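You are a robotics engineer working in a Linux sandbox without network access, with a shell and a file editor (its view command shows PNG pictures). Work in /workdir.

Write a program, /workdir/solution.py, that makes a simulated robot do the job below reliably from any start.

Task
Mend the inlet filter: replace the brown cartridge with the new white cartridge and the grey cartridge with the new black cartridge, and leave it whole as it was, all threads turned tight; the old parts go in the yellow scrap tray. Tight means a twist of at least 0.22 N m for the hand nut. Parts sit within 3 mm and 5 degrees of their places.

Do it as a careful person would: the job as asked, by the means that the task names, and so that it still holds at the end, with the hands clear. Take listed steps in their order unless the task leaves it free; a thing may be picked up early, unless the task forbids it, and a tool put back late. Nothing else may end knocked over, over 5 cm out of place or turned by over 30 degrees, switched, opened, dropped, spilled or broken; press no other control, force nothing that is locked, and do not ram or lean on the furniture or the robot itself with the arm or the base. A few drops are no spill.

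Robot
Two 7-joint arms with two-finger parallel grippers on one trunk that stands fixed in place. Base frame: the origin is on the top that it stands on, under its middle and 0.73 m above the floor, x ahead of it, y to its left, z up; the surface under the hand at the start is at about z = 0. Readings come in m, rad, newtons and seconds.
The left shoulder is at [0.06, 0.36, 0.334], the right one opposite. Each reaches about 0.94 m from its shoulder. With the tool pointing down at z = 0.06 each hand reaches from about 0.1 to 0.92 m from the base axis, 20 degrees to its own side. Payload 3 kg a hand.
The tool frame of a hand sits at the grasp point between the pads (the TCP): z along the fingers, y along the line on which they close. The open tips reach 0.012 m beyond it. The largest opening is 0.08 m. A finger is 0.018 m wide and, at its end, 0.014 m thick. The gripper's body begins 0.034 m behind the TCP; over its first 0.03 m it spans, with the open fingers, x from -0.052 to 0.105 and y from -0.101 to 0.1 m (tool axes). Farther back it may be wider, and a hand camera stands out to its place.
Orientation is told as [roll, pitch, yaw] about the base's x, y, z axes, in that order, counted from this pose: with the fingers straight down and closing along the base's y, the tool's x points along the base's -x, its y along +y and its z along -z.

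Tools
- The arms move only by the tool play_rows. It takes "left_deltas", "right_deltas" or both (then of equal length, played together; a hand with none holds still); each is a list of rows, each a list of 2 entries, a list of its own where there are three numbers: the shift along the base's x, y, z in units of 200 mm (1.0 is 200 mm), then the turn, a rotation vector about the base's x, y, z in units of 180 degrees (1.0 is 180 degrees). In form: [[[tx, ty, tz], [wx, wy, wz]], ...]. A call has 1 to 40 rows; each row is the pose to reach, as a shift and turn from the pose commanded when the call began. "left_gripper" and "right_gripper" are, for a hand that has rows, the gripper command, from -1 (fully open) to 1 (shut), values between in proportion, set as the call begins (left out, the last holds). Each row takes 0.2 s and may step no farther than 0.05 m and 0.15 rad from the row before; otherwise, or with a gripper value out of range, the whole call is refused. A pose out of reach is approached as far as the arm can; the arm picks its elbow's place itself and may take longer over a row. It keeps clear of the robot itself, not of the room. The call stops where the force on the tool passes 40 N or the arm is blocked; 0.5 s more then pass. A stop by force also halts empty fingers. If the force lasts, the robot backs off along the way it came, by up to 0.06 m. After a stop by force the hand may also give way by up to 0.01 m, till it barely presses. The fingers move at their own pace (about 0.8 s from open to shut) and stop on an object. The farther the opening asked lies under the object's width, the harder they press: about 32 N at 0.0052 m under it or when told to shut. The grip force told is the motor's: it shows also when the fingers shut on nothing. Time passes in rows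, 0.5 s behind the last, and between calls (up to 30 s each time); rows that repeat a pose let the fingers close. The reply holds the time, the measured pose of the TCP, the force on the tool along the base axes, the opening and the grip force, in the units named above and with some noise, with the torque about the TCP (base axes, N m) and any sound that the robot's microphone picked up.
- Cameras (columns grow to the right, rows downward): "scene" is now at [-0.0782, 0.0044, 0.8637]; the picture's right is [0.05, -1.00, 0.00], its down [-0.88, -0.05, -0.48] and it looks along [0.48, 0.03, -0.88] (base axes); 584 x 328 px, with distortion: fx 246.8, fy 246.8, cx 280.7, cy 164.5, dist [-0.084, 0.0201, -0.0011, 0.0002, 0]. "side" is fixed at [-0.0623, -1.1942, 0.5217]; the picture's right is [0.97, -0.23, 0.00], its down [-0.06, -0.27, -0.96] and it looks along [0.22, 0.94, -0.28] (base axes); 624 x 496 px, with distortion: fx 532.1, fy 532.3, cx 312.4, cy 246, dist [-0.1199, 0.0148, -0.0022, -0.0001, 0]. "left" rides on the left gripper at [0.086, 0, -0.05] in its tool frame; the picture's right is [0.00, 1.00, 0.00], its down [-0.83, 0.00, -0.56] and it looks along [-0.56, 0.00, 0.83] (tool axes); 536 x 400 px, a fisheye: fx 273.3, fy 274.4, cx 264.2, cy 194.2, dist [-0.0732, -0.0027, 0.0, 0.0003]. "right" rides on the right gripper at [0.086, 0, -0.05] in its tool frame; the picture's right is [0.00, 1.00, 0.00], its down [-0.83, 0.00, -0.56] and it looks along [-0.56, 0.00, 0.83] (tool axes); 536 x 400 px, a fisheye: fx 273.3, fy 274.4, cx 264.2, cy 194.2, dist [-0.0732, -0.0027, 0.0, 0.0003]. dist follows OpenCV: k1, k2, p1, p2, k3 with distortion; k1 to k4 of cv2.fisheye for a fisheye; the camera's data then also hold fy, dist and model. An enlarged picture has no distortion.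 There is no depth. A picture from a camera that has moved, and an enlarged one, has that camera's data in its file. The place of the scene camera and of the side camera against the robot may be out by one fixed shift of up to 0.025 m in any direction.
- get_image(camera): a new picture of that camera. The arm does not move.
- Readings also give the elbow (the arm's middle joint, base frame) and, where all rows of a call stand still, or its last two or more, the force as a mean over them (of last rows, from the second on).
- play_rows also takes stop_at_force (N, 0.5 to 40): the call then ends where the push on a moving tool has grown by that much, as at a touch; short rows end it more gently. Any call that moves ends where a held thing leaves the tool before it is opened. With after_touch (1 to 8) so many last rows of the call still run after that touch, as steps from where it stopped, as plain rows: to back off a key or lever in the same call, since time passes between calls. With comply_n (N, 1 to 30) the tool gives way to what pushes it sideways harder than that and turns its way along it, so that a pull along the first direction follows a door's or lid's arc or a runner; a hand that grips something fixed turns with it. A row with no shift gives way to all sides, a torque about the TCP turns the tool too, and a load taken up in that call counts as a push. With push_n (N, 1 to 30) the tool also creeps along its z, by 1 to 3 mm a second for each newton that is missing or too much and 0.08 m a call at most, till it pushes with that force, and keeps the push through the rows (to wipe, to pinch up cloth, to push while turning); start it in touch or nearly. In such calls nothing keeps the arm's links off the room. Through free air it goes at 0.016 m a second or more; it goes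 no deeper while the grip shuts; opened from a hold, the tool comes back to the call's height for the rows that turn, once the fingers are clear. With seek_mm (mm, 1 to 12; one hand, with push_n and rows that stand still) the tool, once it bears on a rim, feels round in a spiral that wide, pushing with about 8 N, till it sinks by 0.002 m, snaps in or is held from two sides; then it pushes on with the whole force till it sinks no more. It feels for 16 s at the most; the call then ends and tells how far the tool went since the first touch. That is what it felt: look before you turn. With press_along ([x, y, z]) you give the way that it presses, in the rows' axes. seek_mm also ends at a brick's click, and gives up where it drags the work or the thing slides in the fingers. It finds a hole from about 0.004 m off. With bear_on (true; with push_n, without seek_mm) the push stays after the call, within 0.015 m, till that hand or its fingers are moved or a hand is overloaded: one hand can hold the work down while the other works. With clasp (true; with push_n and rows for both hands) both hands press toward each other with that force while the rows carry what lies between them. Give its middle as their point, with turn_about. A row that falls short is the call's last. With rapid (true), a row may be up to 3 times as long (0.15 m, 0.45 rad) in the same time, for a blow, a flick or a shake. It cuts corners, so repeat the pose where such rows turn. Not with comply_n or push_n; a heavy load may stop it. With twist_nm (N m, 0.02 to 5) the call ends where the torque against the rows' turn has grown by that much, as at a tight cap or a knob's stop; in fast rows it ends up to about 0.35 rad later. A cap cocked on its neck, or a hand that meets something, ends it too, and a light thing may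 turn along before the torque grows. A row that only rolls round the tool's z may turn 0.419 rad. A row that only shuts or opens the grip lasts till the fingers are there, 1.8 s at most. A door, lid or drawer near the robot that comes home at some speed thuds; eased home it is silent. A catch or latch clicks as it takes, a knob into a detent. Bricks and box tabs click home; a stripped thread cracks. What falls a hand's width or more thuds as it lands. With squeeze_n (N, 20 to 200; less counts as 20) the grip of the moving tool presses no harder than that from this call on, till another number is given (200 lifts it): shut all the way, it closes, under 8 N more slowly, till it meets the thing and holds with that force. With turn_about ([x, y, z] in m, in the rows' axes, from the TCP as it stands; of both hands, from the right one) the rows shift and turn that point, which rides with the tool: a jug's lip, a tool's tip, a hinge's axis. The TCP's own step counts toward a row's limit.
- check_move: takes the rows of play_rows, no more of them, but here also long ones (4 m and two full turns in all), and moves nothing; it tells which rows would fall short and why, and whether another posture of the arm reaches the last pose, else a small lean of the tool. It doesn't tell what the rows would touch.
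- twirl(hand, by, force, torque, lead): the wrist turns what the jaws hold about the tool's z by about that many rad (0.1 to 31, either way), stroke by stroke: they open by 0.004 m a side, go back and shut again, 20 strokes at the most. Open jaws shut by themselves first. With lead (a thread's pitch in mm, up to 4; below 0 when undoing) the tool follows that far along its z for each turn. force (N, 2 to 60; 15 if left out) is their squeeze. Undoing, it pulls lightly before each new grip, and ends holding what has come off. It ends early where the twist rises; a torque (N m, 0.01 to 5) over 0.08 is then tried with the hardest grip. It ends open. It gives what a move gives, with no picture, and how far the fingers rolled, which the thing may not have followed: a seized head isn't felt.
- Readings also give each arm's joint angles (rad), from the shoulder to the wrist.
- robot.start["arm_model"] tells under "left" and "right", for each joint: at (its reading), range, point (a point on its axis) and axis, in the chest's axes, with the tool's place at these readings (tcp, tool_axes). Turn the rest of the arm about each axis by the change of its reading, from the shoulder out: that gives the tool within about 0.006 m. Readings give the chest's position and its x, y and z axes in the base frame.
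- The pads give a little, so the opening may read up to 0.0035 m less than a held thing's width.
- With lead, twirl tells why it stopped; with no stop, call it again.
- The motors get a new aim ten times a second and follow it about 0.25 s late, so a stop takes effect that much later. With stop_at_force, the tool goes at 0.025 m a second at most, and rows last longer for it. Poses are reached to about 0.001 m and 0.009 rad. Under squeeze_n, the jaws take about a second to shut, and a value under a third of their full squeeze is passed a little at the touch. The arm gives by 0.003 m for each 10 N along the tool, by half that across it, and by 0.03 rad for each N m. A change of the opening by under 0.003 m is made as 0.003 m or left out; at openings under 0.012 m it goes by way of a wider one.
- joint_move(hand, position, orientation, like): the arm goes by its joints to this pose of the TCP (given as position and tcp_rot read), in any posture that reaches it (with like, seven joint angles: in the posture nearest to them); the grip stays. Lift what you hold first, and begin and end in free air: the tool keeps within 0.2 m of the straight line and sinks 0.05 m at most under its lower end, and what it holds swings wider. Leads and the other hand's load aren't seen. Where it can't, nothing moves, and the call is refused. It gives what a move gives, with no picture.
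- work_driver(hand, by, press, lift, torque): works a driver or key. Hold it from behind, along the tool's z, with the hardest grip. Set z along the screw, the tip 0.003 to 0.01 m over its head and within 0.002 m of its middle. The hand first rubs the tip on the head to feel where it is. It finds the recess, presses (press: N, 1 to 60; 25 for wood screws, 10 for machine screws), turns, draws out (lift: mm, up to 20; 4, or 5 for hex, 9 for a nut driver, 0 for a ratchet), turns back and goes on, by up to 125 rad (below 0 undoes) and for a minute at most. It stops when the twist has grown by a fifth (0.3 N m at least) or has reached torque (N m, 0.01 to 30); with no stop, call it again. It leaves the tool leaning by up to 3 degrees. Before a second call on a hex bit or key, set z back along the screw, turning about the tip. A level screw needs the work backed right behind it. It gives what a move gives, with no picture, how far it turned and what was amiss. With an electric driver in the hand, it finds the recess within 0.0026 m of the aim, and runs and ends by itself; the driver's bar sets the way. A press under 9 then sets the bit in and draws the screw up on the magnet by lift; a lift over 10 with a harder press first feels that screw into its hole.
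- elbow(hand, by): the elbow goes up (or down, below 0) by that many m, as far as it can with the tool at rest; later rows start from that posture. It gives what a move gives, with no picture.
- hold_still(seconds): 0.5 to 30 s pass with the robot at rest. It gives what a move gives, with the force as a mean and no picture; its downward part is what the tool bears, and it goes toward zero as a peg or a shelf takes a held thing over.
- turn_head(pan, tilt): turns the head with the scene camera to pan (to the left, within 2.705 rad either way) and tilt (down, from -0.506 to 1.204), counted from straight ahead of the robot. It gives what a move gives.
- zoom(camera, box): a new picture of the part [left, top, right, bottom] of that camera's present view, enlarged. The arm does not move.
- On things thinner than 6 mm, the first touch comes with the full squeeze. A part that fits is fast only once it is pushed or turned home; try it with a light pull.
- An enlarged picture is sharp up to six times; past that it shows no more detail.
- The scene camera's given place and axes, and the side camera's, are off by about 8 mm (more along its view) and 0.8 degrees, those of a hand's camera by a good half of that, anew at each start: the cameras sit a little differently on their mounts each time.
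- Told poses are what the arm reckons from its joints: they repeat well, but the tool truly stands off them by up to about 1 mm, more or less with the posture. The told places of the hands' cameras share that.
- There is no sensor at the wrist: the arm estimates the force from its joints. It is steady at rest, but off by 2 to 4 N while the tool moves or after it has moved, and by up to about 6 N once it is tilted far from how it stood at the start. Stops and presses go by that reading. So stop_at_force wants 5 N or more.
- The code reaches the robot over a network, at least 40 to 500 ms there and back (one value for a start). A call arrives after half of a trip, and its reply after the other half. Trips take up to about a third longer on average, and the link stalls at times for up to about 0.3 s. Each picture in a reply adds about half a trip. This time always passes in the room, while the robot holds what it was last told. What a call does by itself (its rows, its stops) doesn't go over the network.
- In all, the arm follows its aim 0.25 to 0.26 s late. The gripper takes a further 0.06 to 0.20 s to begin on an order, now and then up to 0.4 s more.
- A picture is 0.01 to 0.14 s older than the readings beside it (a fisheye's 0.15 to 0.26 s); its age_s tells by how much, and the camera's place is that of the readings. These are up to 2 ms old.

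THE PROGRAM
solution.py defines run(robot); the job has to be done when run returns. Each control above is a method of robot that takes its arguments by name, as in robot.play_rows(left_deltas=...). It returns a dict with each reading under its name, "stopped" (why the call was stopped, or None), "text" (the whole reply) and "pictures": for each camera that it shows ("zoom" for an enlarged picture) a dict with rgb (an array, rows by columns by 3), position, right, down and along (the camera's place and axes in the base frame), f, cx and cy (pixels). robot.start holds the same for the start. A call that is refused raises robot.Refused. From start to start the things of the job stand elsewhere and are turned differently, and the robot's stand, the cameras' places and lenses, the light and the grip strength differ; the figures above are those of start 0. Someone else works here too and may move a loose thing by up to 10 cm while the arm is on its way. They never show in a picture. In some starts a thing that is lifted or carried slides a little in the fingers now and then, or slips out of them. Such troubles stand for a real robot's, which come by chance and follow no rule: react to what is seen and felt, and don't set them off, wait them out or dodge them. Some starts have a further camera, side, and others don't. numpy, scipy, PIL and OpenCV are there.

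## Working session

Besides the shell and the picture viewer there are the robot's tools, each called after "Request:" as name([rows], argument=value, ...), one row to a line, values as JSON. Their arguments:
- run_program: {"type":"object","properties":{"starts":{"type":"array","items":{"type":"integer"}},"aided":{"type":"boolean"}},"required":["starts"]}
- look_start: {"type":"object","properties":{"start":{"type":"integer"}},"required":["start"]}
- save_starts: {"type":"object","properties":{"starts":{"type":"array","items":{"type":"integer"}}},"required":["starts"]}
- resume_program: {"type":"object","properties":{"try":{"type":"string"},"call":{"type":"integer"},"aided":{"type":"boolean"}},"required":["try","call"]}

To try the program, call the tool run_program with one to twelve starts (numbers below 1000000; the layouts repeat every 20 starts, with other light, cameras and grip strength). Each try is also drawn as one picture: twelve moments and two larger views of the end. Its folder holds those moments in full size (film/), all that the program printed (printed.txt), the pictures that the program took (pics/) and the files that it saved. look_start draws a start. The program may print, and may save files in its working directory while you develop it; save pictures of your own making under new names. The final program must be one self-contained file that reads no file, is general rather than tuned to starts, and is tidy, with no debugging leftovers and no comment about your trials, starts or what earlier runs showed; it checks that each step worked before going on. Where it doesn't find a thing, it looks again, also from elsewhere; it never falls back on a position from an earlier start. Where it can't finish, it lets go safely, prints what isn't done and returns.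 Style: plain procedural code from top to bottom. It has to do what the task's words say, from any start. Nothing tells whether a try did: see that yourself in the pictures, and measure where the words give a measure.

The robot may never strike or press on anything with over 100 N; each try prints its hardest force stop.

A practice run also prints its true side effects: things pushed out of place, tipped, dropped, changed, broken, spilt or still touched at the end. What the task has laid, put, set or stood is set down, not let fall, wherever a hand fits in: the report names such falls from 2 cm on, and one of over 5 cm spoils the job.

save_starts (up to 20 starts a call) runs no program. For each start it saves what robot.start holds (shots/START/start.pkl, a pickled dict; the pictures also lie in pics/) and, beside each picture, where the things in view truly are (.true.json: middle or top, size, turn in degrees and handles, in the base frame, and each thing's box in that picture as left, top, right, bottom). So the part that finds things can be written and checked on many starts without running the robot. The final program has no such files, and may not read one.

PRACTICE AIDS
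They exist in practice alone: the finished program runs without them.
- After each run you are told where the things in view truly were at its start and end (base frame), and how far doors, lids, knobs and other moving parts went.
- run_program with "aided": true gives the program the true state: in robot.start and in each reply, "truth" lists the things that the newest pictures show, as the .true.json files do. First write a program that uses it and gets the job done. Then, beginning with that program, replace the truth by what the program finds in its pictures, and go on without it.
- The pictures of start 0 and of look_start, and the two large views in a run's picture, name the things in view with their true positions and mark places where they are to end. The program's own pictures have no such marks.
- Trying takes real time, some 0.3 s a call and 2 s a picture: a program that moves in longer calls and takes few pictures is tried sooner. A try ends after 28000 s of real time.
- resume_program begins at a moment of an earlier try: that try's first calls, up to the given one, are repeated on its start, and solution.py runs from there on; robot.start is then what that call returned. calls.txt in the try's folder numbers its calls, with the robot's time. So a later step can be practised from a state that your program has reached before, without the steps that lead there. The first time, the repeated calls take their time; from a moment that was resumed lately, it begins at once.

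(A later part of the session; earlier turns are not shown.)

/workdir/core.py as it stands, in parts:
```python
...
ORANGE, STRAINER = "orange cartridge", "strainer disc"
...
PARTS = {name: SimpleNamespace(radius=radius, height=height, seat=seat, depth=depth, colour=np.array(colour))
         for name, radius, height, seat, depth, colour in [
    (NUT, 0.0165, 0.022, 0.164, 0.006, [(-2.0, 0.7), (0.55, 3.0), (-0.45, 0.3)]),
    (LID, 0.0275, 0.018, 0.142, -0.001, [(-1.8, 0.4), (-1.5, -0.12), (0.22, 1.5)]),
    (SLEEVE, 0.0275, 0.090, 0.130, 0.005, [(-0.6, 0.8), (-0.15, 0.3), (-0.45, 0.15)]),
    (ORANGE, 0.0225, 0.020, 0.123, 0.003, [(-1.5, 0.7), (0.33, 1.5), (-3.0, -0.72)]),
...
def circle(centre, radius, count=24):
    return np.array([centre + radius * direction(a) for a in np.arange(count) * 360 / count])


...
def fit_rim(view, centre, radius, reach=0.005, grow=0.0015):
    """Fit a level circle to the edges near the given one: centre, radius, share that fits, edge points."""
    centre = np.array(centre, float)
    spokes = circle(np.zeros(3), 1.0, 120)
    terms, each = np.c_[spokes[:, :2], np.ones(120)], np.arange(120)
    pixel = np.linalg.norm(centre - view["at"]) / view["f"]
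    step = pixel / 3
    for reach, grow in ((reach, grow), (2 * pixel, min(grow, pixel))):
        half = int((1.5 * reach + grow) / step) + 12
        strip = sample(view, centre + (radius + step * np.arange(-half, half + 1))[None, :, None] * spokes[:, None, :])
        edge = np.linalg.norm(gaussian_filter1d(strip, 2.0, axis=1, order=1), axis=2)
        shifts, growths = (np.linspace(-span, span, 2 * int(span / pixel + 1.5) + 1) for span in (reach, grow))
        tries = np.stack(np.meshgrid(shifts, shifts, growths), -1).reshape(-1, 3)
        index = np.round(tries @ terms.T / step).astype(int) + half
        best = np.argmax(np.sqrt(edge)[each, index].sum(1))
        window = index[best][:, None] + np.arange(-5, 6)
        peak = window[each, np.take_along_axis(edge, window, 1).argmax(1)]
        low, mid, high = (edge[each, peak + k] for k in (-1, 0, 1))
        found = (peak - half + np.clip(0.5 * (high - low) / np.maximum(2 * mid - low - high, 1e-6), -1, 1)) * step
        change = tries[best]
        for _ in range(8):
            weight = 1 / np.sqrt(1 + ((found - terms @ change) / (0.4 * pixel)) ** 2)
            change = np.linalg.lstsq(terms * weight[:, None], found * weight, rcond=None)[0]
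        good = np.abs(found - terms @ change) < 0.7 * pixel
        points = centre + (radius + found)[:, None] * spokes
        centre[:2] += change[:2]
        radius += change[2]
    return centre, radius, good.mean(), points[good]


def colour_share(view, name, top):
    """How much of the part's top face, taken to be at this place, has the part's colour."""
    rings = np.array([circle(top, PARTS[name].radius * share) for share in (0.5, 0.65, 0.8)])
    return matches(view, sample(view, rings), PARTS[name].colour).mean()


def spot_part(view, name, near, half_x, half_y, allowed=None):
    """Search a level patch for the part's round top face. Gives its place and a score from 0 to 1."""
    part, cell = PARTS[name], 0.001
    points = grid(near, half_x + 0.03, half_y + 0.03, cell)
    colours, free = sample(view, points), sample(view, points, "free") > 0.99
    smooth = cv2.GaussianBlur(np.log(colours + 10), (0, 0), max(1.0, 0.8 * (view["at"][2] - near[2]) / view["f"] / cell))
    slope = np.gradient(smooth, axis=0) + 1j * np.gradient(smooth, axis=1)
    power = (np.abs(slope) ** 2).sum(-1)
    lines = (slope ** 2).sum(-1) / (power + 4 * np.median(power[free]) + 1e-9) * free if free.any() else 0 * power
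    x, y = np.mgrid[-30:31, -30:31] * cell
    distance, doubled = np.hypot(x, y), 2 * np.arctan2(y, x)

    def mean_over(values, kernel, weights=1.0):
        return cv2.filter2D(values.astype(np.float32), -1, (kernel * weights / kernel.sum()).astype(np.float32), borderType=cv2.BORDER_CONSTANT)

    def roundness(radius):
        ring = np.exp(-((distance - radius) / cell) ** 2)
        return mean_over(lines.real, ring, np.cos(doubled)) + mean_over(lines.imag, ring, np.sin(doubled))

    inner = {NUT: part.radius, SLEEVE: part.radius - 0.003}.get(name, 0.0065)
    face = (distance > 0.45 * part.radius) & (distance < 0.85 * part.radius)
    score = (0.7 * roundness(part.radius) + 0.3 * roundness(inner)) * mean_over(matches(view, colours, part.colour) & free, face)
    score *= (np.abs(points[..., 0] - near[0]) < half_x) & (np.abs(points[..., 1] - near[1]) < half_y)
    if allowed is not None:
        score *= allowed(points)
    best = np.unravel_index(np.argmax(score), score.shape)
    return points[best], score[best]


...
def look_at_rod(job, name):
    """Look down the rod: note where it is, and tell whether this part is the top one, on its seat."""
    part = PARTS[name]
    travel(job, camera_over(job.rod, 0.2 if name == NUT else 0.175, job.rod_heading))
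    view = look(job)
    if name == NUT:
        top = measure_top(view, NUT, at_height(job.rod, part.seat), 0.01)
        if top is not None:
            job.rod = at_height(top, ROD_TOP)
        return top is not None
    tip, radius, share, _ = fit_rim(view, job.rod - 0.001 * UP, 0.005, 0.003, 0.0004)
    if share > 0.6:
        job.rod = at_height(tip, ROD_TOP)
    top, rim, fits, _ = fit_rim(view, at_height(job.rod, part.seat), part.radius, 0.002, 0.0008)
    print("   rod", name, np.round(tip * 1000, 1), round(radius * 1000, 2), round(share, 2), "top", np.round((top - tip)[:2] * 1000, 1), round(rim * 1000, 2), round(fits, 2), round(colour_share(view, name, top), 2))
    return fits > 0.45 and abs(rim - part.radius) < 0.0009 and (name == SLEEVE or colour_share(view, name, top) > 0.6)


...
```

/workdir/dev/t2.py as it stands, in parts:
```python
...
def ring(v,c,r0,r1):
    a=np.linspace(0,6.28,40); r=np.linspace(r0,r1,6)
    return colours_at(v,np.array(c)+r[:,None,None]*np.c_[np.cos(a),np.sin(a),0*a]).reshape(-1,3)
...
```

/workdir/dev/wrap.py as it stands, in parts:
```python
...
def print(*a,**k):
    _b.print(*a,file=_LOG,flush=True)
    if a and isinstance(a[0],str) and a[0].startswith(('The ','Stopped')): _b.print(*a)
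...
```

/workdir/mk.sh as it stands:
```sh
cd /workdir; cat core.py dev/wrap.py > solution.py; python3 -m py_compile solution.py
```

```bash
cd /workdir; grep -v "picture by" runs/009_start1/log.txt | head -70 | cut -c1-220; cat > dev/pic.py <<'E'
# python3 dev/pic.py out.png cols width run:call[:x0,y0,x1,y1] ...
import sys,pickle,glob,numpy as np,cv2
out,cols,w=sys.argv[1],int(sys.argv[2]),int(sys.argv[3])
ims=[]
for a in sys.argv[4:]:
    p=a.split(':'); d=glob.glob('runs/'+p[0])[0]
    for n in p[1].split('+'):
        im=np.array(pickle.load(open('%s/s%03d.pkl'%(d,int(n)),'rb'))['pic']['rgb']).astype(np.uint8)[:,:,::-1]
        if len(p)>2:
            x0,y0,x1,y1=map(int,p[2].split(',')); im=im[y0:y1,x0:x1]
        if w: im=cv2.resize(im,(w,int(w*im.shape[0]/im.shape[1])),interpolation=cv2.INTER_CUBIC)
        im=np.ascontiguousarray(im); cv2.putText(im,p[0][-7:]+':'+n,(3,14),0,0.45,(0,255,255),1); ims.append(im)
H=max(i.shape[0] for i in ims); W=max(i.shape[1] for i in ims)
M=np.zeros((H*((len(ims)+cols-1)//cols),W*cols,3),np.uint8)
for k,i in enumerate(ims): M[k//cols*H:k//cols*H+i.shape[0],k%cols*W:k%cols*W+i.shape[1]]=i
cv2.imwrite(out,M)
E
grep "picture by" runs/009_start1/log.txt | head -40 | tr -s ' ' | tr '\n' ';'
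```

```text
   spot white cartridge [0.312 0.147 0.034] 0.98
   spot black cartridge [0.433 0.289 0.034] 0.84
   bench namespace(centre=array([0.32299994, 0.02599997, 0.012     ]), angle=0.0, size=array([0.26999994, 0.69599988])) (np.float64(0.1629999694824219), np.float64(-0.24999999999999944), np.float64(0.37500000000000033)) 
   calibrated [ 1.050e+00  1.950e+00 -9.610e+00  1.270e+00 -2.300e-01  1.560e+00
  3.226e+02  2.544e+01  2.734e+01]
   heading 110
STEP hand nut board 32.8
   twirl None -14.312 [322.1  25.3 161.4] (np.float64(230.07651129443394), 0) 0.051 [-1.0, 0.0, -0.7] [-0.2, -0.09, -0.13]
   twirl None -12.566 [322.   25.1 164.2] (np.float64(230.70676486907786), 0) 0.0507 [0.1, -1.0, -0.7] [0.07, 0.0, 0.02]
   twirl it has come off its thread and is still held -12.566 [321.8  24.6 171.8] (np.float64(230.5921733100517), 0) 0.0325 [-0.7, -0.4, -0.4] [0.0, -0.06, -0.2]
   park hand nut [ 0.228 -0.052  0.028] (80, 0)
STEP filter lid board 250.8
        true hand nut [229. -52.  23.   0.] was [322.  25. 153.   0.]
   rod filter lid [322.6  25.  155. ] 5.18 0.93 top [-0.1  0.1] 27.08 0.68 1.0
        true held [ 0.1 -0.5 -9.9] tilt 0
   in hand filter lid [ 0.4  -0.61 -2.86] 0.72 0.0532 34.3
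        true clear sleeve [322.  25. 129.   0.] was [322.  25.  85.   0.]
        true held [ 0.4  0.5 -9.6] tilt 0
   in hand filter lid [ 0.47 -0.56 -2.76] 0.69 0.0532 34.2
   park filter lid [ 0.228 -0.127  0.031] (140, np.float64(50.0))
        true clear sleeve [322.  25.  85.   0.] was [322.  25. 129.   0.]
        true held [-0.1  0.2 -9.5] tilt 1
   in hand filter lid [-0.52 -0.41 -7.08] 0.94 0.0532 34.2
STEP clear sleeve board 278.2
        true filter lid [ 228. -127.   21.    0.] was [ 228. -127.   46.    1.]
   rod clear sleeve [322.4  25.2 155. ] 4.95 0.68 top [ 0.4 -0.2] 27.35 0.75 0.12
        true held [  0.2   0.  -40.4] tilt 0
   in hand clear sleeve [ 0.12 -1.08  3.36] 0.75 0.0535 32.2
        true held [  0.4  -0.3 -40. ] tilt 0
   in hand clear sleeve [-2.53 -1.63 -1.03] 0.39 0.0538 33.2
   park clear sleeve [ 0.228 -0.227  0.098] (140, np.float64(50.0))
        true held [ -0.3  -0.1 -40.2] tilt 0
   in hand clear sleeve [-0.4  -0.89  3.58] 0.83 0.0538 33.0
STEP orange cartridge board 307.5
        true clear sleeve [ 228. -228.   57.    0.] was [ 228. -227.   82.    0.]
   rod orange cartridge [322.3  24.7 155. ] 5.24 0.78 top [-0.7  0.9] 22.33 0.87 1.0
        true held [ 1.8  0.1 -7.2] tilt 0
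   in hand orange cartridge [ 1.43 -0.48  1.83] 0.78 0.0437 32.9
        true held [ 1.7 -0.3 -6.9] tilt 0
   in hand orange cartridge [ 1.56 -0.43  2.08] 0.79 0.0437 33.3
   park orange cartridge [0.228 0.273 0.029] (150, np.float64(50.0))
        true held [ 1.4 -0.1 -7. ] tilt 0
   in hand orange cartridge [ 1.08 -0.4   1.58] 0.87 0.0437 32.9
STEP strainer disc board 334.8
        true orange cartridge [227. 274.  22.   0.] was [227. 274.  47.   0.]
   rod strainer disc [322.7  24.9 155. ] 5.11 0.66 top [ 0.7 -0. ] 23.29 0.81 0.08
The strainer disc: it is not on its seat. Trying again.
   rod strainer disc [322.9  24.7 155. ] 5.53 0.6 top [ 0.1 -0. ] 23.31 0.84 0.08
   spot strainer disc [0.336 0.089 0.025] 0.0
   spot strainer disc [ 0.327 -0.03   0.025] 0.03
   spot strainer disc [0.356 0.069 0.025] 0.01
   spot strainer disc [0.353 0.071 0.025] 0.01
   spot strainer disc [ 0.281 -0.012  0.025] 0.01
   spot strainer disc [0.338 0.088 0.025] 0.0
Stopped: the strainer disc was not found. Not done: strainer disc to the board; grey cartridge to the tray; brown cartridge to the tray; white cartridge to the rod; black cartridge to the rod; strainer disc to the rod; o
cpu 5.751998809
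 #5 picture by survey; #7 picture by calibrate; #9 picture by calibrate; #11 picture by calibrate; #13 picture by calibrate; #15 picture by calibrate; #17 picture by calibrate; #33 picture by look_at_rod; #37 picture by in_hand; #39 picture by in_hand; #42 picture by in_hand; #48 picture by look_at_rod; #52 picture by in_hand; #54 picture by in_hand; #57 picture by in_hand; #63 picture by look_at_rod; #67 picture by in_hand; #69 picture by in_hand; #72 picture by in_hand; #78 picture by look_at_rod; #82 picture by look_at_rod; #86 picture by survey; #89 picture by survey; #92 picture by survey; #95 picture by survey; #98 picture by survey; #101 picture by survey;
```

```bash
cd /workdir && python3 dev/pic.py v/a.png 3 0 009_start1:33+37+48+54+63+78
```

```text
(no output)
```

View /workdir/v/a.png

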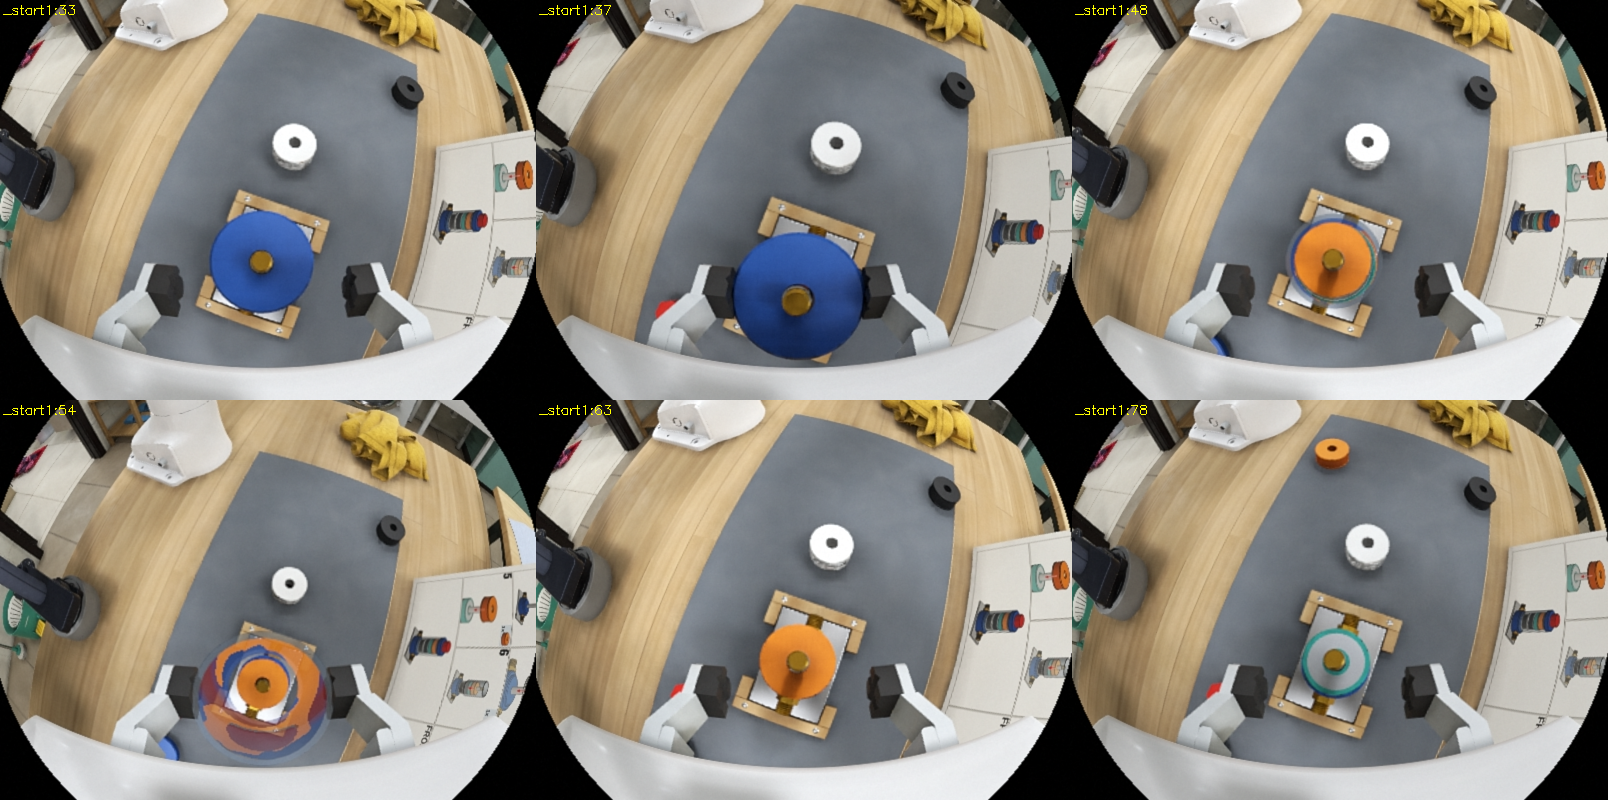

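```bash
cd /workdir && python3 dev/pic.py v/a.png 3 500 009_start1:78+54+57:180,200,350,370 009_start2:78+54+57:180,200,350,370; grep "picture by" runs/009_start2/log.txt | head -24 | tr -s ' ' | tr '\n' ';'
```

```text
 #5 picture by survey; #7 picture by calibrate; #9 picture by calibrate; #11 picture by calibrate; #13 picture by calibrate; #15 picture by calibrate; #17 picture by calibrate; #32 picture by look_at_rod; #36 picture by in_hand; #38 picture by in_hand; #41 picture by in_hand; #47 picture by look_at_rod; #51 picture by in_hand; #53 picture by in_hand; #56 picture by in_hand; #62 picture by look_at_rod; #66 picture by in_hand; #68 picture by in_hand; #71 picture by in_hand; #77 picture by look_at_rod; #81 picture by look_at_rod; #85 picture by survey; #88 picture by survey; #91 picture by survey;Traceback (most recent call last):
  File "/workdir/dev/pic.py", line 8, in <module>
    im=np.array(pickle.load(open('%s/s%03d.pkl'%(d,int(n)),'rb'))['pic']['rgb']).astype(np.uint8)[:,:,::-1]
                            ~~~~^^^^^^^^^^^^^^^^^^^^^^^^^^^^^^^^
FileNotFoundError: [Errno 2] No such file or directory: 'runs/009_start2/s078.pkl'
```

```bash
cd /workdir && python3 dev/pic.py v/a.png 3 500 009_start1:78+54+57:180,200,350,370 009_start2:77+53+56:180,200,350,370
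```

```text
(no output)
```

View /workdir/v/a.png

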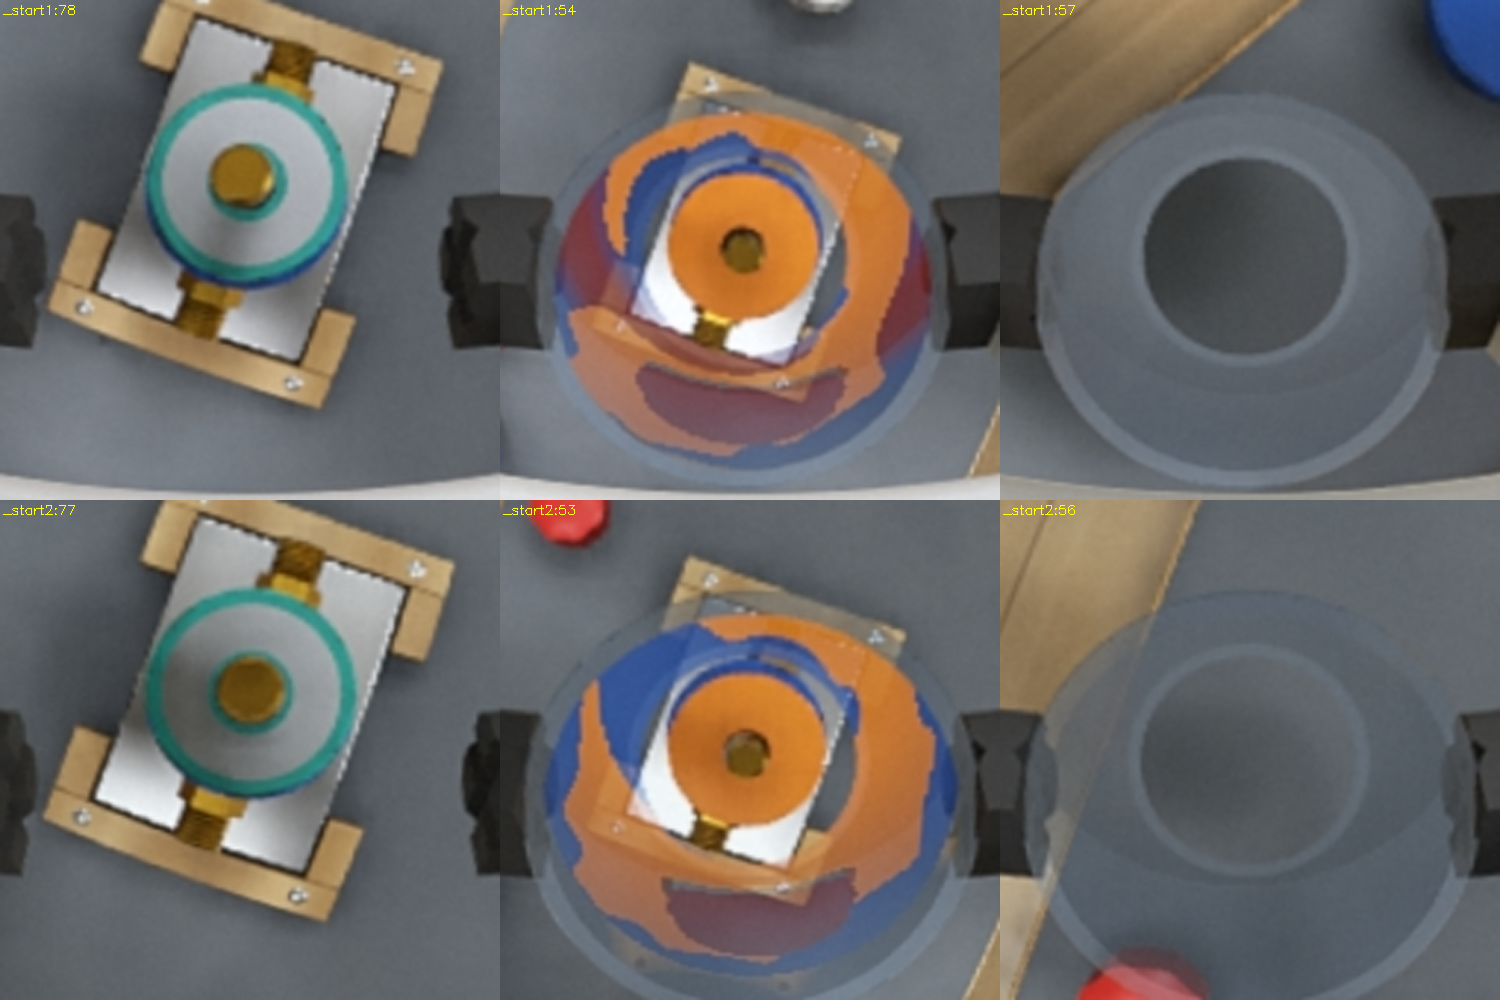

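```bash
cd /workdir && python3 - <<'E'
import pickle
d=pickle.load(open('runs/009_start1/s078.pkl','rb'))
for t in d['truth']:
    if any(k in t['name'] for k in ('strainer','orange','sleeve','nut','lid','white','filter head','scrap')): print(t)
print(d['pic'].keys())
E
python3 - <<'E'
import pickle,cv2,numpy as np
d=pickle.load(open('/workdir/runs/009_start1/s086.pkl','rb'))
im=np.array(d['pic']['rgb'])[:,:,::-1]
cv2.imwrite('/workdir/v/a.png',cv2.resize(im[30:260,30:480],None,fx=3,fy=3,interpolation=cv2.INTER_CUBIC))
E
```

```text
{'name': 'white cartridge', 'centre': [0.312, 0.15, 0.023], 'size': [0.045, 0.045, 0.022], 'yaw': 66.0, 'tilt': 0, 'foot_top_z': [0.012, 0.034]}
{'name': 'strainer disc', 'centre': [0.323, 0.026, 0.097], 'size': [0.045, 0.045, 0.013], 'yaw': -89.0, 'tilt': 0, 'foot_top_z': [0.09, 0.103]}
{'name': 'orange cartridge', 'centre': [0.227, 0.274, 0.022], 'size': [0.045, 0.045, 0.02], 'yaw': -51.0, 'tilt': 0, 'foot_top_z': [0.012, 0.032]}
{'name': 'clear sleeve', 'centre': [0.228, -0.228, 0.057], 'size': [0.055, 0.055, 0.09], 'yaw': -60.0, 'tilt': 0, 'foot_top_z': [0.012, 0.102]}
{'name': 'filter lid', 'centre': [0.228, -0.127, 0.021], 'size': [0.055, 0.055, 0.018], 'yaw': -59.0, 'tilt': 0, 'foot_top_z': [0.012, 0.03]}
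{'name': 'hand nut', 'centre': [0.229, -0.052, 0.023], 'size': [0.034, 0.034, 0.022], 'yaw': -145.0, 'tilt': 0, 'foot_top_z': [0.012, 0.034]}
{'name': 'scrap tray', 'top': [0.392, -0.195, 0.016], 'size': [0.154, 0.094], 'yaw': -90.0}
{'name': 'filter head', 'centre': [0.322, 0.025, 0.084], 'size': [0.1, 0.072, 0.144], 'yaw': -90.0, 'tilt': 0, 'foot_top_z': [0.012, 0.156]}
{'name': 'yellow scrap tray', 'centre': [0.392, -0.195, 0.023], 'size': [0.16, 0.1, 0.022], 'yaw': -90.0, 'tilt': 0, 'foot_top_z': [0.012, 0.034]}
dict_keys(['position', 'right', 'down', 'along', 'f', 'cx', 'cy', 'fy', 'dist', 'model', 'age_s', 'rgb'])
```

View /workdir/v/a.png

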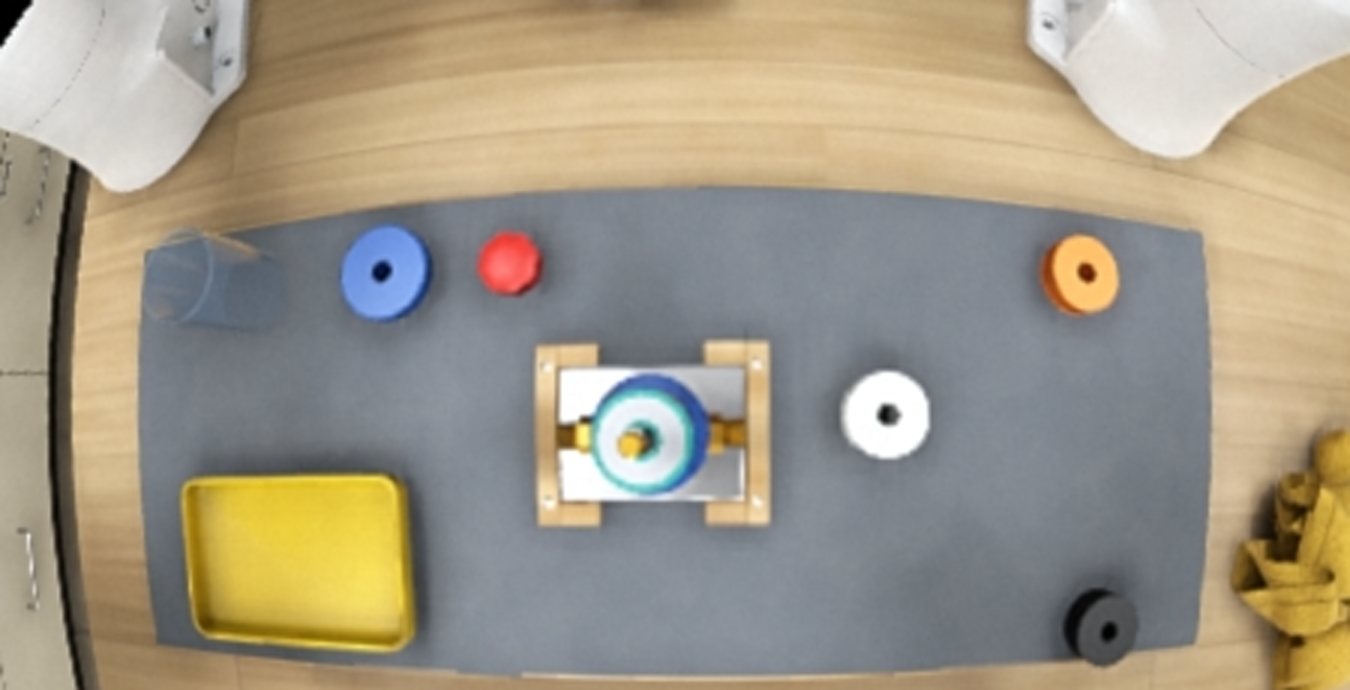

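```bash
cd /workdir && python3 - <<'E'
s=open('core.py').read()
s=s.replace('''    rings = np.array([circle(top, PARTS[name].radius * share) for share in (0.5, 0.65, 0.8)])
''','''    rings = np.array([circle(top, PARTS[name].radius * share) for share in np.linspace(*coloured_band(name), 3)])
''')
s=s.replace('''def colour_share(view''','''def coloured_band(name):
    """Between which shares of its radius a part's face has its colour: the strainer is mesh inside a ring."""
    return (0.89, 0.97) if name == STRAINER else (0.47, 0.83)


def colour_share(view''')
s=s.replace('''    face = (distance > 0.45 * part.radius) & (distance < 0.85 * part.radius)
''','''    face = (distance > coloured_band(name)[0] * part.radius) & (distance < coloured_band(name)[1] * part.radius)
''')
s=s.replace("abs(rim - part.radius) < 0.0009 and","abs(rim - part.radius) < 0.0012 and")
open('core.py','w').write(s)
E
sh mk.sh
```

```text
(no output)
```

Request:
run_program(starts=[1,2], aided=true)

```text
start 1: the program ran to its end; ended at 547 s after 184 calls; force stops 0; side effects: none; picture: runs/010_start1/film.png
truly, at the start (base frame, m): white cartridge middle [0.312, 0.15, 0.023], turned 66.0 degrees; black cartridge middle [0.437, 0.294, 0.023], turned -30.0 degrees; strainer disc middle [0.322, 0.025, 0.097], turned -90.0 degrees; orange cartridge middle [0.322, 0.025, 0.113], turned -90.0 degrees; clear sleeve middle [0.322, 0.025, 0.085], turned -90.0 degrees; filter lid middle [0.322, 0.025, 0.133], turned -90.0 degrees; hand nut middle [0.322, 0.025, 0.153], turned -90.0 degrees; brown cartridge middle [0.322, 0.025, 0.057], turned -90.0 degrees; grey cartridge middle [0.322, 0.025, 0.079], turned -90.0 degrees; scrap tray top [0.392, -0.195, 0.016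], turned -90.0 degrees; filter leaflet middle [0.59, 0.027, 0.133], turned -91.0 degrees; small yellow t-shirt middle [0.407, 0.529, 0.028], its own corners (two of the hem, then the upper outer ends) [[0.344, 0.547, 0.002], [0.373, 0.46, 0.002], [0.403, 0.433, 0.001], [0.363, 0.611, 0.001]], the middle of its top edge [0.507, 0.508, 0.002], 20% lying open; filter head middle [0.322, 0.025, 0.084], turned -90.0 degrees; yellow scrap tray middle [0.392, -0.195, 0.023], turned -90.0 degrees
truly, at the end (base frame, m): white cartridge middle [0.322, 0.026, 0.057], turned -54.0 degrees; black cartridge middle [0.322, 0.025, 0.079], turned 30.0 degrees; strainer disc middle [0.303, 0.298, 0.019], turned -58.0 degrees; orange cartridge middle [0.228, 0.273, 0.022], turned -48.0 degrees; clear sleeve middle [0.228, -0.226, 0.057], turned -59.0 degrees; filter lid middle [0.228, -0.127, 0.021], turned -59.0 degrees; hand nut middle [0.228, -0.052, 0.023], turned -145.0 degrees; brown cartridge middle [0.389, -0.23, 0.027], turned -151.0 degrees; grey cartridge middle [0.392, -0.159, 0.027], turned -111.0 degrees; scrap tray top [0.392, -0.195, 0.016], turned -90.0 degrees; yellow scrap tray middle [0.392, -0.195, 0.023], turned -90.0 degrees; filter head middle [0.322, 0.025, 0.084], turned -90.0 degrees; grey work board middle [0.322, 0.025, 0.011], turned -90.0 degrees; bamboo soap board middle [0.212, -0.165, -0.236], turned -90.0 degrees; filter leaflet middle [0.59, 0.027, 0.133], turned -91.0 degrees
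truly, parts that move: teal gift box inner wall turns from 90 (shut) to 0 (open) degrees: -0 at the start, -0 to -0 on the way, -0 at the end
The black cartridge: it is not on its seat. Trying again.
Stopped: there is no room for the hand at the black cartridge. Not done: black cartridge to the rod; strainer disc to the rod; orange cartridge to the rod; clear sleeve to the rod; filter lid to the rod; hand nut to the rod.

start 2: the program ran to its end; ended at 578 s after 171 calls; force stops 0; side effects: none; picture: runs/010_start2/film.png
truly, at the start (base frame, m): white cartridge middle [0.41, 0.274, 0.023], turned 36.0 degrees; black cartridge middle [0.313, 0.285, 0.023], turned 103.0 degrees; strainer disc middle [0.272, -0.025, 0.097], turned -90.0 degrees; orange cartridge middle [0.272, -0.025, 0.113], turned -90.0 degrees; clear sleeve middle [0.272, -0.025, 0.085], turned -90.0 degrees; filter lid middle [0.272, -0.025, 0.133], turned -90.0 degrees; hand nut middle [0.272, -0.025, 0.153], turned -90.0 degrees; brown cartridge middle [0.272, -0.025, 0.057], turned -90.0 degrees; grey cartridge middle [0.272, -0.025, 0.079], turned -90.0 degrees; scrap tray top [0.342, -0.245, 0.016], turned -90.0 degrees; filter leaflet middle [0.544, -0.006, 0.133], turned -90.0 degrees; yellow scrap tray middle [0.342, -0.245, 0.023], turned -90.0 degrees; blue handkerchief middle [0.801, 0.353, 0.071], its own corners [[0.741, 0.231, 0.071], [0.918, 0.29, 0.071], [0.86, 0.469, 0.071], [0.683, 0.41, 0.071]], 100% lying open; small yellow t-shirt middle [0.357, 0.479, 0.028], its own corners (two of the hem, then the upper outer ends) [[0.294, 0.497, 0.002], [0.323, 0.41, 0.002], [0.353, 0.383, 0.001], [0.313, 0.561, 0.001]], the middle of its top edge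 [0.457, 0.458, 0.002], 20% lying open
truly, at the end (base frame, m): white cartridge middle [0.272, -0.025, 0.057], turned -94.0 degrees; black cartridge middle [0.272, -0.025, 0.079], turned 83.0 degrees; strainer disc middle [0.165, -0.261, 0.019], turned -20.0 degrees; orange cartridge middle [0.245, 0.113, 0.022], turned 9.0 degrees; clear sleeve middle [0.169, 0.114, 0.057], turned -91.0 degrees; filter lid middle [0.166, -0.137, 0.021], turned -69.0 degrees; hand nut middle [0.168, 0.039, 0.023], turned -71.0 degrees; brown cartridge middle [0.335, -0.284, 0.027], turned -160.0 degrees; grey cartridge middle [0.342, -0.215, 0.027], turned 3.0 degrees; scrap tray top [0.342, -0.245, 0.016], turned -90.0 degrees; filter head middle [0.272, -0.025, 0.084], turned -89.0 degrees; grey work board middle [0.272, -0.025, 0.011], turned -90.0 degrees; filter leaflet middle [0.544, -0.006, 0.133], turned -90.0 degrees; yellow scrap tray middle [0.342, -0.245, 0.023], turned -90.0 degrees; small yellow t-shirt middle [0.357, 0.479, 0.028], its own corners (two of the hem, then the upper outer ends) [[0.294, 0.497, 0.002], [0.323, 0.41, 0.002], [0.353, 0.383, 0.001], [0.313, 0.561, 0.001]], the middle of its top edge [0.457, 0.458, 0.002], 20% lying open
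The black cartridge: it is not on its seat. Trying again.
Stopped: there is no room for the hand at the black cartridge. Not done: black cartridge to the rod; strainer disc to the rod; orange cartridge to the rod; clear sleeve to the rod; filter lid to the rod; hand nut to the rod.
```

```bash
cd /workdir && for s in 1 2; do sed -n '/STEP strainer disc board/,$p' runs/010_start$s/log.txt | grep -v "picture by in_hand" | cut -c1-200 | head -60; done
```

```text
STEP strainer disc board 334.0
      #78 picture by look_at_rod
        true orange cartridge [228. 273.  22.   0.] was [228. 274.  47.   0.]
   rod strainer disc [322.7  25.3 155. ] 5.04 0.69 top [ 0.5 -0.9] 23.09 0.92 0.89
        true held [-0.2 -0.2 -8.4] tilt 0
   in hand strainer disc [ 0.19 -0.24 -3.44] 0.57 0.0431 33.0
        true held [ 0.  0. -9.] tilt 0
   in hand strainer disc [-0.34 -0.52 -3.2 ] 0.7 0.0431 33.5
   park strainer disc [0.303 0.298 0.027] (140, np.float64(50.0))
        true held [-0.3  0.1 -9. ] tilt 0
   in hand strainer disc [-0.86 -0.57 -5.34] 0.77 0.0431 33.4
STEP grey cartridge tray 362.9
      #93 picture by look_at_rod
        true strainer disc [303. 298.  19.   0.] was [303. 298.  43.   0.]
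   rod grey cartridge [322.7  25.  155. ] 5.31 0.93 top [-0.4  0.2] 22.28 0.96 1.0
        true held [ 0.4 -0.  -8. ] tilt 0
   in hand grey cartridge [ 0.62 -0.93  1.77] 0.63 0.0437 34.7
        true held [ 1.  -0.5 -7.7] tilt 0
   in hand grey cartridge [ 0.72 -0.69  2.31] 0.75 0.0437 34.5
   scrap grey cartridge [ 0.391 -0.159  0.039] (90, 42) namespace(centre=array([ 0.3914452, -0.1925771,  0.016    ]), angle=np.float64(90.34893362117027))
      #102 picture by scrap
        true held [-0.5  0.1 -7.9] tilt 8
      #106 picture by scrap
        true grey cartridge [ 392. -159.   27.    0.] was [ 391. -159.   71.    8.]
STEP brown cartridge tray 393.7
      #109 picture by look_at_rod
   rod brown cartridge [323.1  25.5 155. ] 4.47 0.66 top [0.  0.2] 22.43 1.0 0.93
        true held [  0.7  -0.1 -10.5] tilt 0
   in hand brown cartridge [ 0.14 -0.66  0.19] 0.71 0.0434 32.4
   scrap brown cartridge [ 0.392 -0.227  0.044] (50, 30) namespace(centre=array([ 0.3914452, -0.1925771,  0.016    ]), angle=np.float64(90.34893362117027))
      #117 picture by scrap
        true held [-3.2  0.4 -9.2] tilt 20
      #121 picture by scrap
        true brown cartridge [ 389. -230.   27.    0.] was [ 389. -229.   75.   20.]
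STEP white cartridge rod 427.4
      #125 picture by locate
   pick white cartridge [0.3127 0.1502 0.033 ] (230, 50)
      #129 picture by pick_up
        true held [  0.9  -0.5 -10.1] tilt 0
   in hand white cartridge [0.65 0.19 0.06] 0.88 0.0431 32.9
        true held [ 0.7 -0.1 -9.5] tilt 0
   in hand white cartridge [ 1.3 -0.5 -0.6] 0.82 0.0431 32.9
      #138 stop in play<feel_to<put_on<transfer<run: stopped in row 7 (left hand): the force on the tool changed by as much as was asked; the commanded pose now li [0.3236, 0.0228, 0.1627] [-0.9, 0.1,
   left 95.1 [-0.9, 0.1, 4.1]
        true held [ 0.4  0.1 -9.4] tilt 0
   in hand white cartridge [ 0.82 -0.72 -0.7 ] 0.82 0.0431 32.9
   left 0.0 [-2.2, -0.2, 1.5]
      #146 picture by look_at_rod
        true white cartridge [322.  26.  57.   0.] was [323.  25. 179.   0.]
   rod white cartridge [322.9  25.5 155. ] 5.17 1.0 top [0.1 1. ] 22.55 1.0 0.94
STEP black cartridge rod 479.9
      #149 picture by locate
   pick black cartridge [0.4376 0.2942 0.031 ] (50, 50)
      #153 picture by pick_up
        true held [-0.7  0.1 -7.8] tilt 0
   in hand black cartridge [ 0.04 -0.32  1.81] 0.55 0.044 34.3
        true held [-0.8 -0.4 -7.9] tilt 0
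   in hand black cartridge [-0.58 -0.51  2.35] 0.74 0.044 33.7
   left 0.0 [-0.3, 0.1, 0.7]
      #166 picture by look_at_rod
STEP strainer disc board 345.3
      #77 picture by look_at_rod
        true orange cartridge [245. 113.  22.   0.] was [244. 113.  47.   1.]
   rod strainer disc [272.2 -25.2 155. ] 4.94 0.77 top [0.5 0. ] 22.72 0.87 1.0
        true held [ 0.4  0.4 -8. ] tilt 0
   in hand strainer disc [ 0.22  0.12 -3.66] 0.48 0.0434 36.7
        true held [-0.1 -0.3 -8.4] tilt 0
   in hand strainer disc [ 0.04 -0.07 -3.79] 0.71 0.0434 35.9
   park strainer disc [ 0.165 -0.262  0.027] (180, np.float64(50.0))
        true held [ 0.5 -0.1 -8.9] tilt 0
   in hand strainer disc [  0.86  -0.6  -10.45] 0.57 0.0434 35.5
STEP grey cartridge tray 381.7
      #92 picture by look_at_rod
        true strainer disc [ 165. -261.   19.    0.] was [ 164. -262.   43.    0.]
   rod grey cartridge [272.4 -25.4 155. ] 5.14 0.92 top [1.  1.5] 22.61 0.77 1.0
        true held [ 0.8  0.2 -7.8] tilt 0
   in hand grey cartridge [ 0.9  -0.03  0.83] 0.57 0.0437 35.7
        true held [ 1.1  0.3 -8.3] tilt 0
   in hand grey cartridge [ 0.72 -0.28  1.86] 0.69 0.0434 35.6
   scrap grey cartridge [ 0.339 -0.214  0.04 ] (220, 36) namespace(centre=array([ 0.33885037, -0.24810563,  0.016     ]), angle=np.float64(89.61388506521281))
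      #101 picture by scrap
        true held [-1.3 -0.2 -8.2] tilt 14
      #105 picture by scrap
        true grey cartridge [ 342. -215.   27.    0.] was [ 340. -213.   72.   14.]
STEP brown cartridge tray 420.5
      #108 picture by look_at_rod
   rod brown cartridge [272.3 -25.3 155. ] 4.53 0.61 top [0.5 0.7] 22.32 1.0 1.0
        true held [  0.4  -0.1 -10.1] tilt 0
   in hand brown cartridge [ 0.2   0.12 -0.48] 0.69 0.0432 36.1
   scrap brown cartridge [ 0.339 -0.282  0.044] (40, 30) namespace(centre=array([ 0.33885037, -0.24810563,  0.016     ]), angle=np.float64(89.61388506521281))
      #116 picture by scrap
        true held [-2.7 -0.1 -9.1] tilt 20
      #120 picture by scrap
        true brown cartridge [ 335. -284.   27.    0.] was [ 337. -284.   75.   20.]
STEP white cartridge rod 462.4
      #124 picture by locate
   pick white cartridge [0.4103 0.2747 0.033 ] (240, 50)
      #128 picture by pick_up
        true held [ 0.5  0.1 -9.7] tilt 0
   in hand white cartridge [-0.14 -0.28 -0.29] 0.88 0.0439 35.6
        true held [ 0.6 -0.  -9.4] tilt 0
   in hand white cartridge [ 0.23 -0.   -0.62] 0.69 0.0439 35.8
   left 0.0 [0.5, 0.0, -1.5]
      #141 picture by look_at_rod
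        true white cartridge [272. -25.  57.   0.] was [272. -24. 179.   0.]
   rod white cartridge [272.3 -25.4 155. ] 5.15 1.0 top [-0.4  0. ] 22.5 1.0 0.81
STEP black cartridge rod 515.5
      #144 picture by locate
   pick black cartridge [0.3132 0.2854 0.031 ] (130, 50)
      #148 picture by pick_up
        true held [-0.2  0.1 -8.3] tilt 0
   in hand black cartridge [-1.15 -0.14 -0.12] 0.65 0.0442 35.8
        true held [-0.4  0.3 -8.5] tilt 0
   in hand black cartridge [-0.32  0.19  1.1 ] 0.76 0.0442 35.8
   left 0.0 [-0.2, 1.3, -0.6]
      #161 picture by look_at_rod
        true black cartridge [272. -25.  79.   0.] was [272. -26. 179.   0.]
   rod black cartridge [272.3 -25.1 155. ] 5.07 0.96 top [ 0.1 -0.5] 23.87 0.78 0.96
The black cartridge: it is not on its seat. Trying again.
      #165 picture by look_at_rod
```

```bash
cd /workdir && python3 - <<'E'
s=open('core.py').read()
s=s.replace("edge = np.linalg.norm(gaussian_filter1d(strip, 2.0, axis=1, order=1), axis=2)","edge = np.linalg.norm(gaussian_filter1d(np.log(strip + 30), 2.0, axis=1, order=1), axis=2)")
s=s.replace("return fits > 0.45 and abs(rim - part.radius) < 0.0012 and","return fits > 0.45 and abs(rim - part.radius) < 0.002 and")
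open('core.py','w').write(s)
E
sh mk.sh
```

```text
(no output)
```

Request:
run_program(starts=[1,2], aided=true)

```text
start 1: the program ran to its end; ended at 838 s after 406 calls; force stops 0; side effects: none; picture: runs/011_start1/film.png
truly, at the start (base frame, m): white cartridge middle [0.312, 0.15, 0.023], turned 66.0 degrees; black cartridge middle [0.437, 0.294, 0.023], turned -30.0 degrees; strainer disc middle [0.322, 0.025, 0.097], turned -90.0 degrees; orange cartridge middle [0.322, 0.025, 0.113], turned -90.0 degrees; clear sleeve middle [0.322, 0.025, 0.085], turned -90.0 degrees; filter lid middle [0.322, 0.025, 0.133], turned -90.0 degrees; hand nut middle [0.322, 0.025, 0.153], turned -90.0 degrees; brown cartridge middle [0.322, 0.025, 0.057], turned -90.0 degrees; grey cartridge middle [0.322, 0.025, 0.079], turned -90.0 degrees; scrap tray top [0.392, -0.195, 0.016], turned -90.0 degrees; filter leaflet middle [0.59, 0.027, 0.133], turned -91.0 degrees; small yellow t-shirt middle [0.407, 0.529, 0.028], its own corners (two of the hem, then the upper outer ends) [[0.344, 0.547, 0.002], [0.373, 0.46, 0.002], [0.403, 0.433, 0.001], [0.363, 0.611, 0.001]], the middle of its top edge [0.507, 0.508, 0.002], 20% lying open; filter head middle [0.322, 0.025, 0.084], turned -90.0 degrees; yellow scrap tray middle [0.392, -0.195, 0.023], turned -90.0 degrees
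truly, at the end (base frame, m): white cartridge middle [0.322, 0.024, 0.057], turned -55.0 degrees; black cartridge middle [0.322, 0.025, 0.079], turned 30.0 degrees; strainer disc middle [0.323, 0.025, 0.096], turned -101.0 degrees; orange cartridge middle [0.322, 0.025, 0.113], turned -92.0 degrees; clear sleeve middle [0.228, 0.173, 0.057], turned -65.0 degrees; filter lid middle [0.227, -0.127, 0.021], turned -59.0 degrees; hand nut middle [0.228, -0.052, 0.023], turned -145.0 degrees; brown cartridge middle [0.388, -0.228, 0.027], turned -153.0 degrees; grey cartridge middle [0.395, -0.159, 0.027], turned 11.0 degrees; scrap tray top [0.392, -0.195, 0.016], turned -90.0 degrees; filter head middle [0.322, 0.025, 0.084], turned -90.0 degrees; grey work board middle [0.322, 0.025, 0.011], turned -90.0 degrees; yellow scrap tray middle [0.392, -0.195, 0.023], turned -90.0 degrees; filter leaflet middle [0.59, 0.027, 0.133], turned -91.0 degrees
truly, parts that move: teal gift box inner wall turns from 90 (shut) to 0 (open) degrees: -0 at the start, -0 to -0 on the way, -0 at the end
The clear sleeve: it does not go on the rod. Trying again.
The clear sleeve: it keeps moving. Trying again.
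The clear sleeve: it keeps moving. Trying again.
The clear sleeve: it keeps moving. Trying again.
The clear sleeve: it keeps moving. Trying again.
The clear sleeve: it keeps moving. Trying again.
Stopped: the clear sleeve could not be brought to the rod. Not done: clear sleeve to the rod; filter lid to the rod; hand nut to the rod.

start 2: the program ran to its end; ended at 589 s after 186 calls; force stops 0; side effects: none; picture: runs/011_start2/film.png
truly, at the start (base frame, m): white cartridge middle [0.41, 0.274, 0.023], turned 36.0 degrees; black cartridge middle [0.313, 0.285, 0.023], turned 103.0 degrees; strainer disc middle [0.272, -0.025, 0.097], turned -90.0 degrees; orange cartridge middle [0.272, -0.025, 0.113], turned -90.0 degrees; clear sleeve middle [0.272, -0.025, 0.085], turned -90.0 degrees; filter lid middle [0.272, -0.025, 0.133], turned -90.0 degrees; hand nut middle [0.272, -0.025, 0.153], turned -90.0 degrees; brown cartridge middle [0.272, -0.025, 0.057], turned -90.0 degrees; grey cartridge middle [0.272, -0.025, 0.079], turned -90.0 degrees; scrap tray top [0.342, -0.245, 0.016], turned -90.0 degrees; filter leaflet middle [0.544, -0.006, 0.133], turned -90.0 degrees; yellow scrap tray middle [0.342, -0.245, 0.023], turned -90.0 degrees; blue handkerchief middle [0.801, 0.353, 0.071], its own corners [[0.741, 0.231, 0.071], [0.918, 0.29, 0.071], [0.86, 0.469, 0.071], [0.683, 0.41, 0.071]], 100% lying open; small yellow t-shirt middle [0.357, 0.479, 0.028], its own corners (two of the hem, then the upper outer ends) [[0.294, 0.497, 0.002], [0.323, 0.41, 0.002], [0.353, 0.383, 0.001], [0.313, 0.561, 0.001]], the middle of its top edge [0.457, 0.458, 0.002], 20% lying open
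truly, at the end (base frame, m): white cartridge middle [0.272, -0.025, 0.057], turned 65.0 degrees; black cartridge middle [0.272, -0.025, 0.079], turned 83.0 degrees; strainer disc middle [0.165, -0.261, 0.019], turned -20.0 degrees; orange cartridge middle [0.245, 0.112, 0.022], turned 10.0 degrees; clear sleeve middle [0.171, 0.113, 0.057], turned -88.0 degrees; filter lid middle [0.167, -0.136, 0.021], turned -69.0 degrees; hand nut middle [0.17, 0.039, 0.023], turned -72.0 degrees; brown cartridge middle [0.336, -0.283, 0.027], turned -161.0 degrees; grey cartridge middle [0.343, -0.214, 0.027], turned 3.0 degrees; scrap tray top [0.342, -0.245, 0.016], turned -90.0 degrees; yellow scrap tray middle [0.342, -0.245, 0.023], turned -90.0 degrees; folded pink t-shirt middle [0.168, -0.297, -0.131], turned -90.0 degrees; folded blue t-shirt middle [0.175, -0.3, -0.152], turned -91.0 degrees; linen board middle [0.172, -0.25, -0.166], turned -90.0 degrees; filter head middle [0.272, -0.025, 0.084], turned -90.0 degrees; grey work board middle [0.272, -0.025, 0.011], turned -90.0 degrees
Stopped: there is no room for the hand at the strainer disc. Not done: strainer disc to the rod; orange cartridge to the rod; clear sleeve to the rod; filter lid to the rod; hand nut to the rod.
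```

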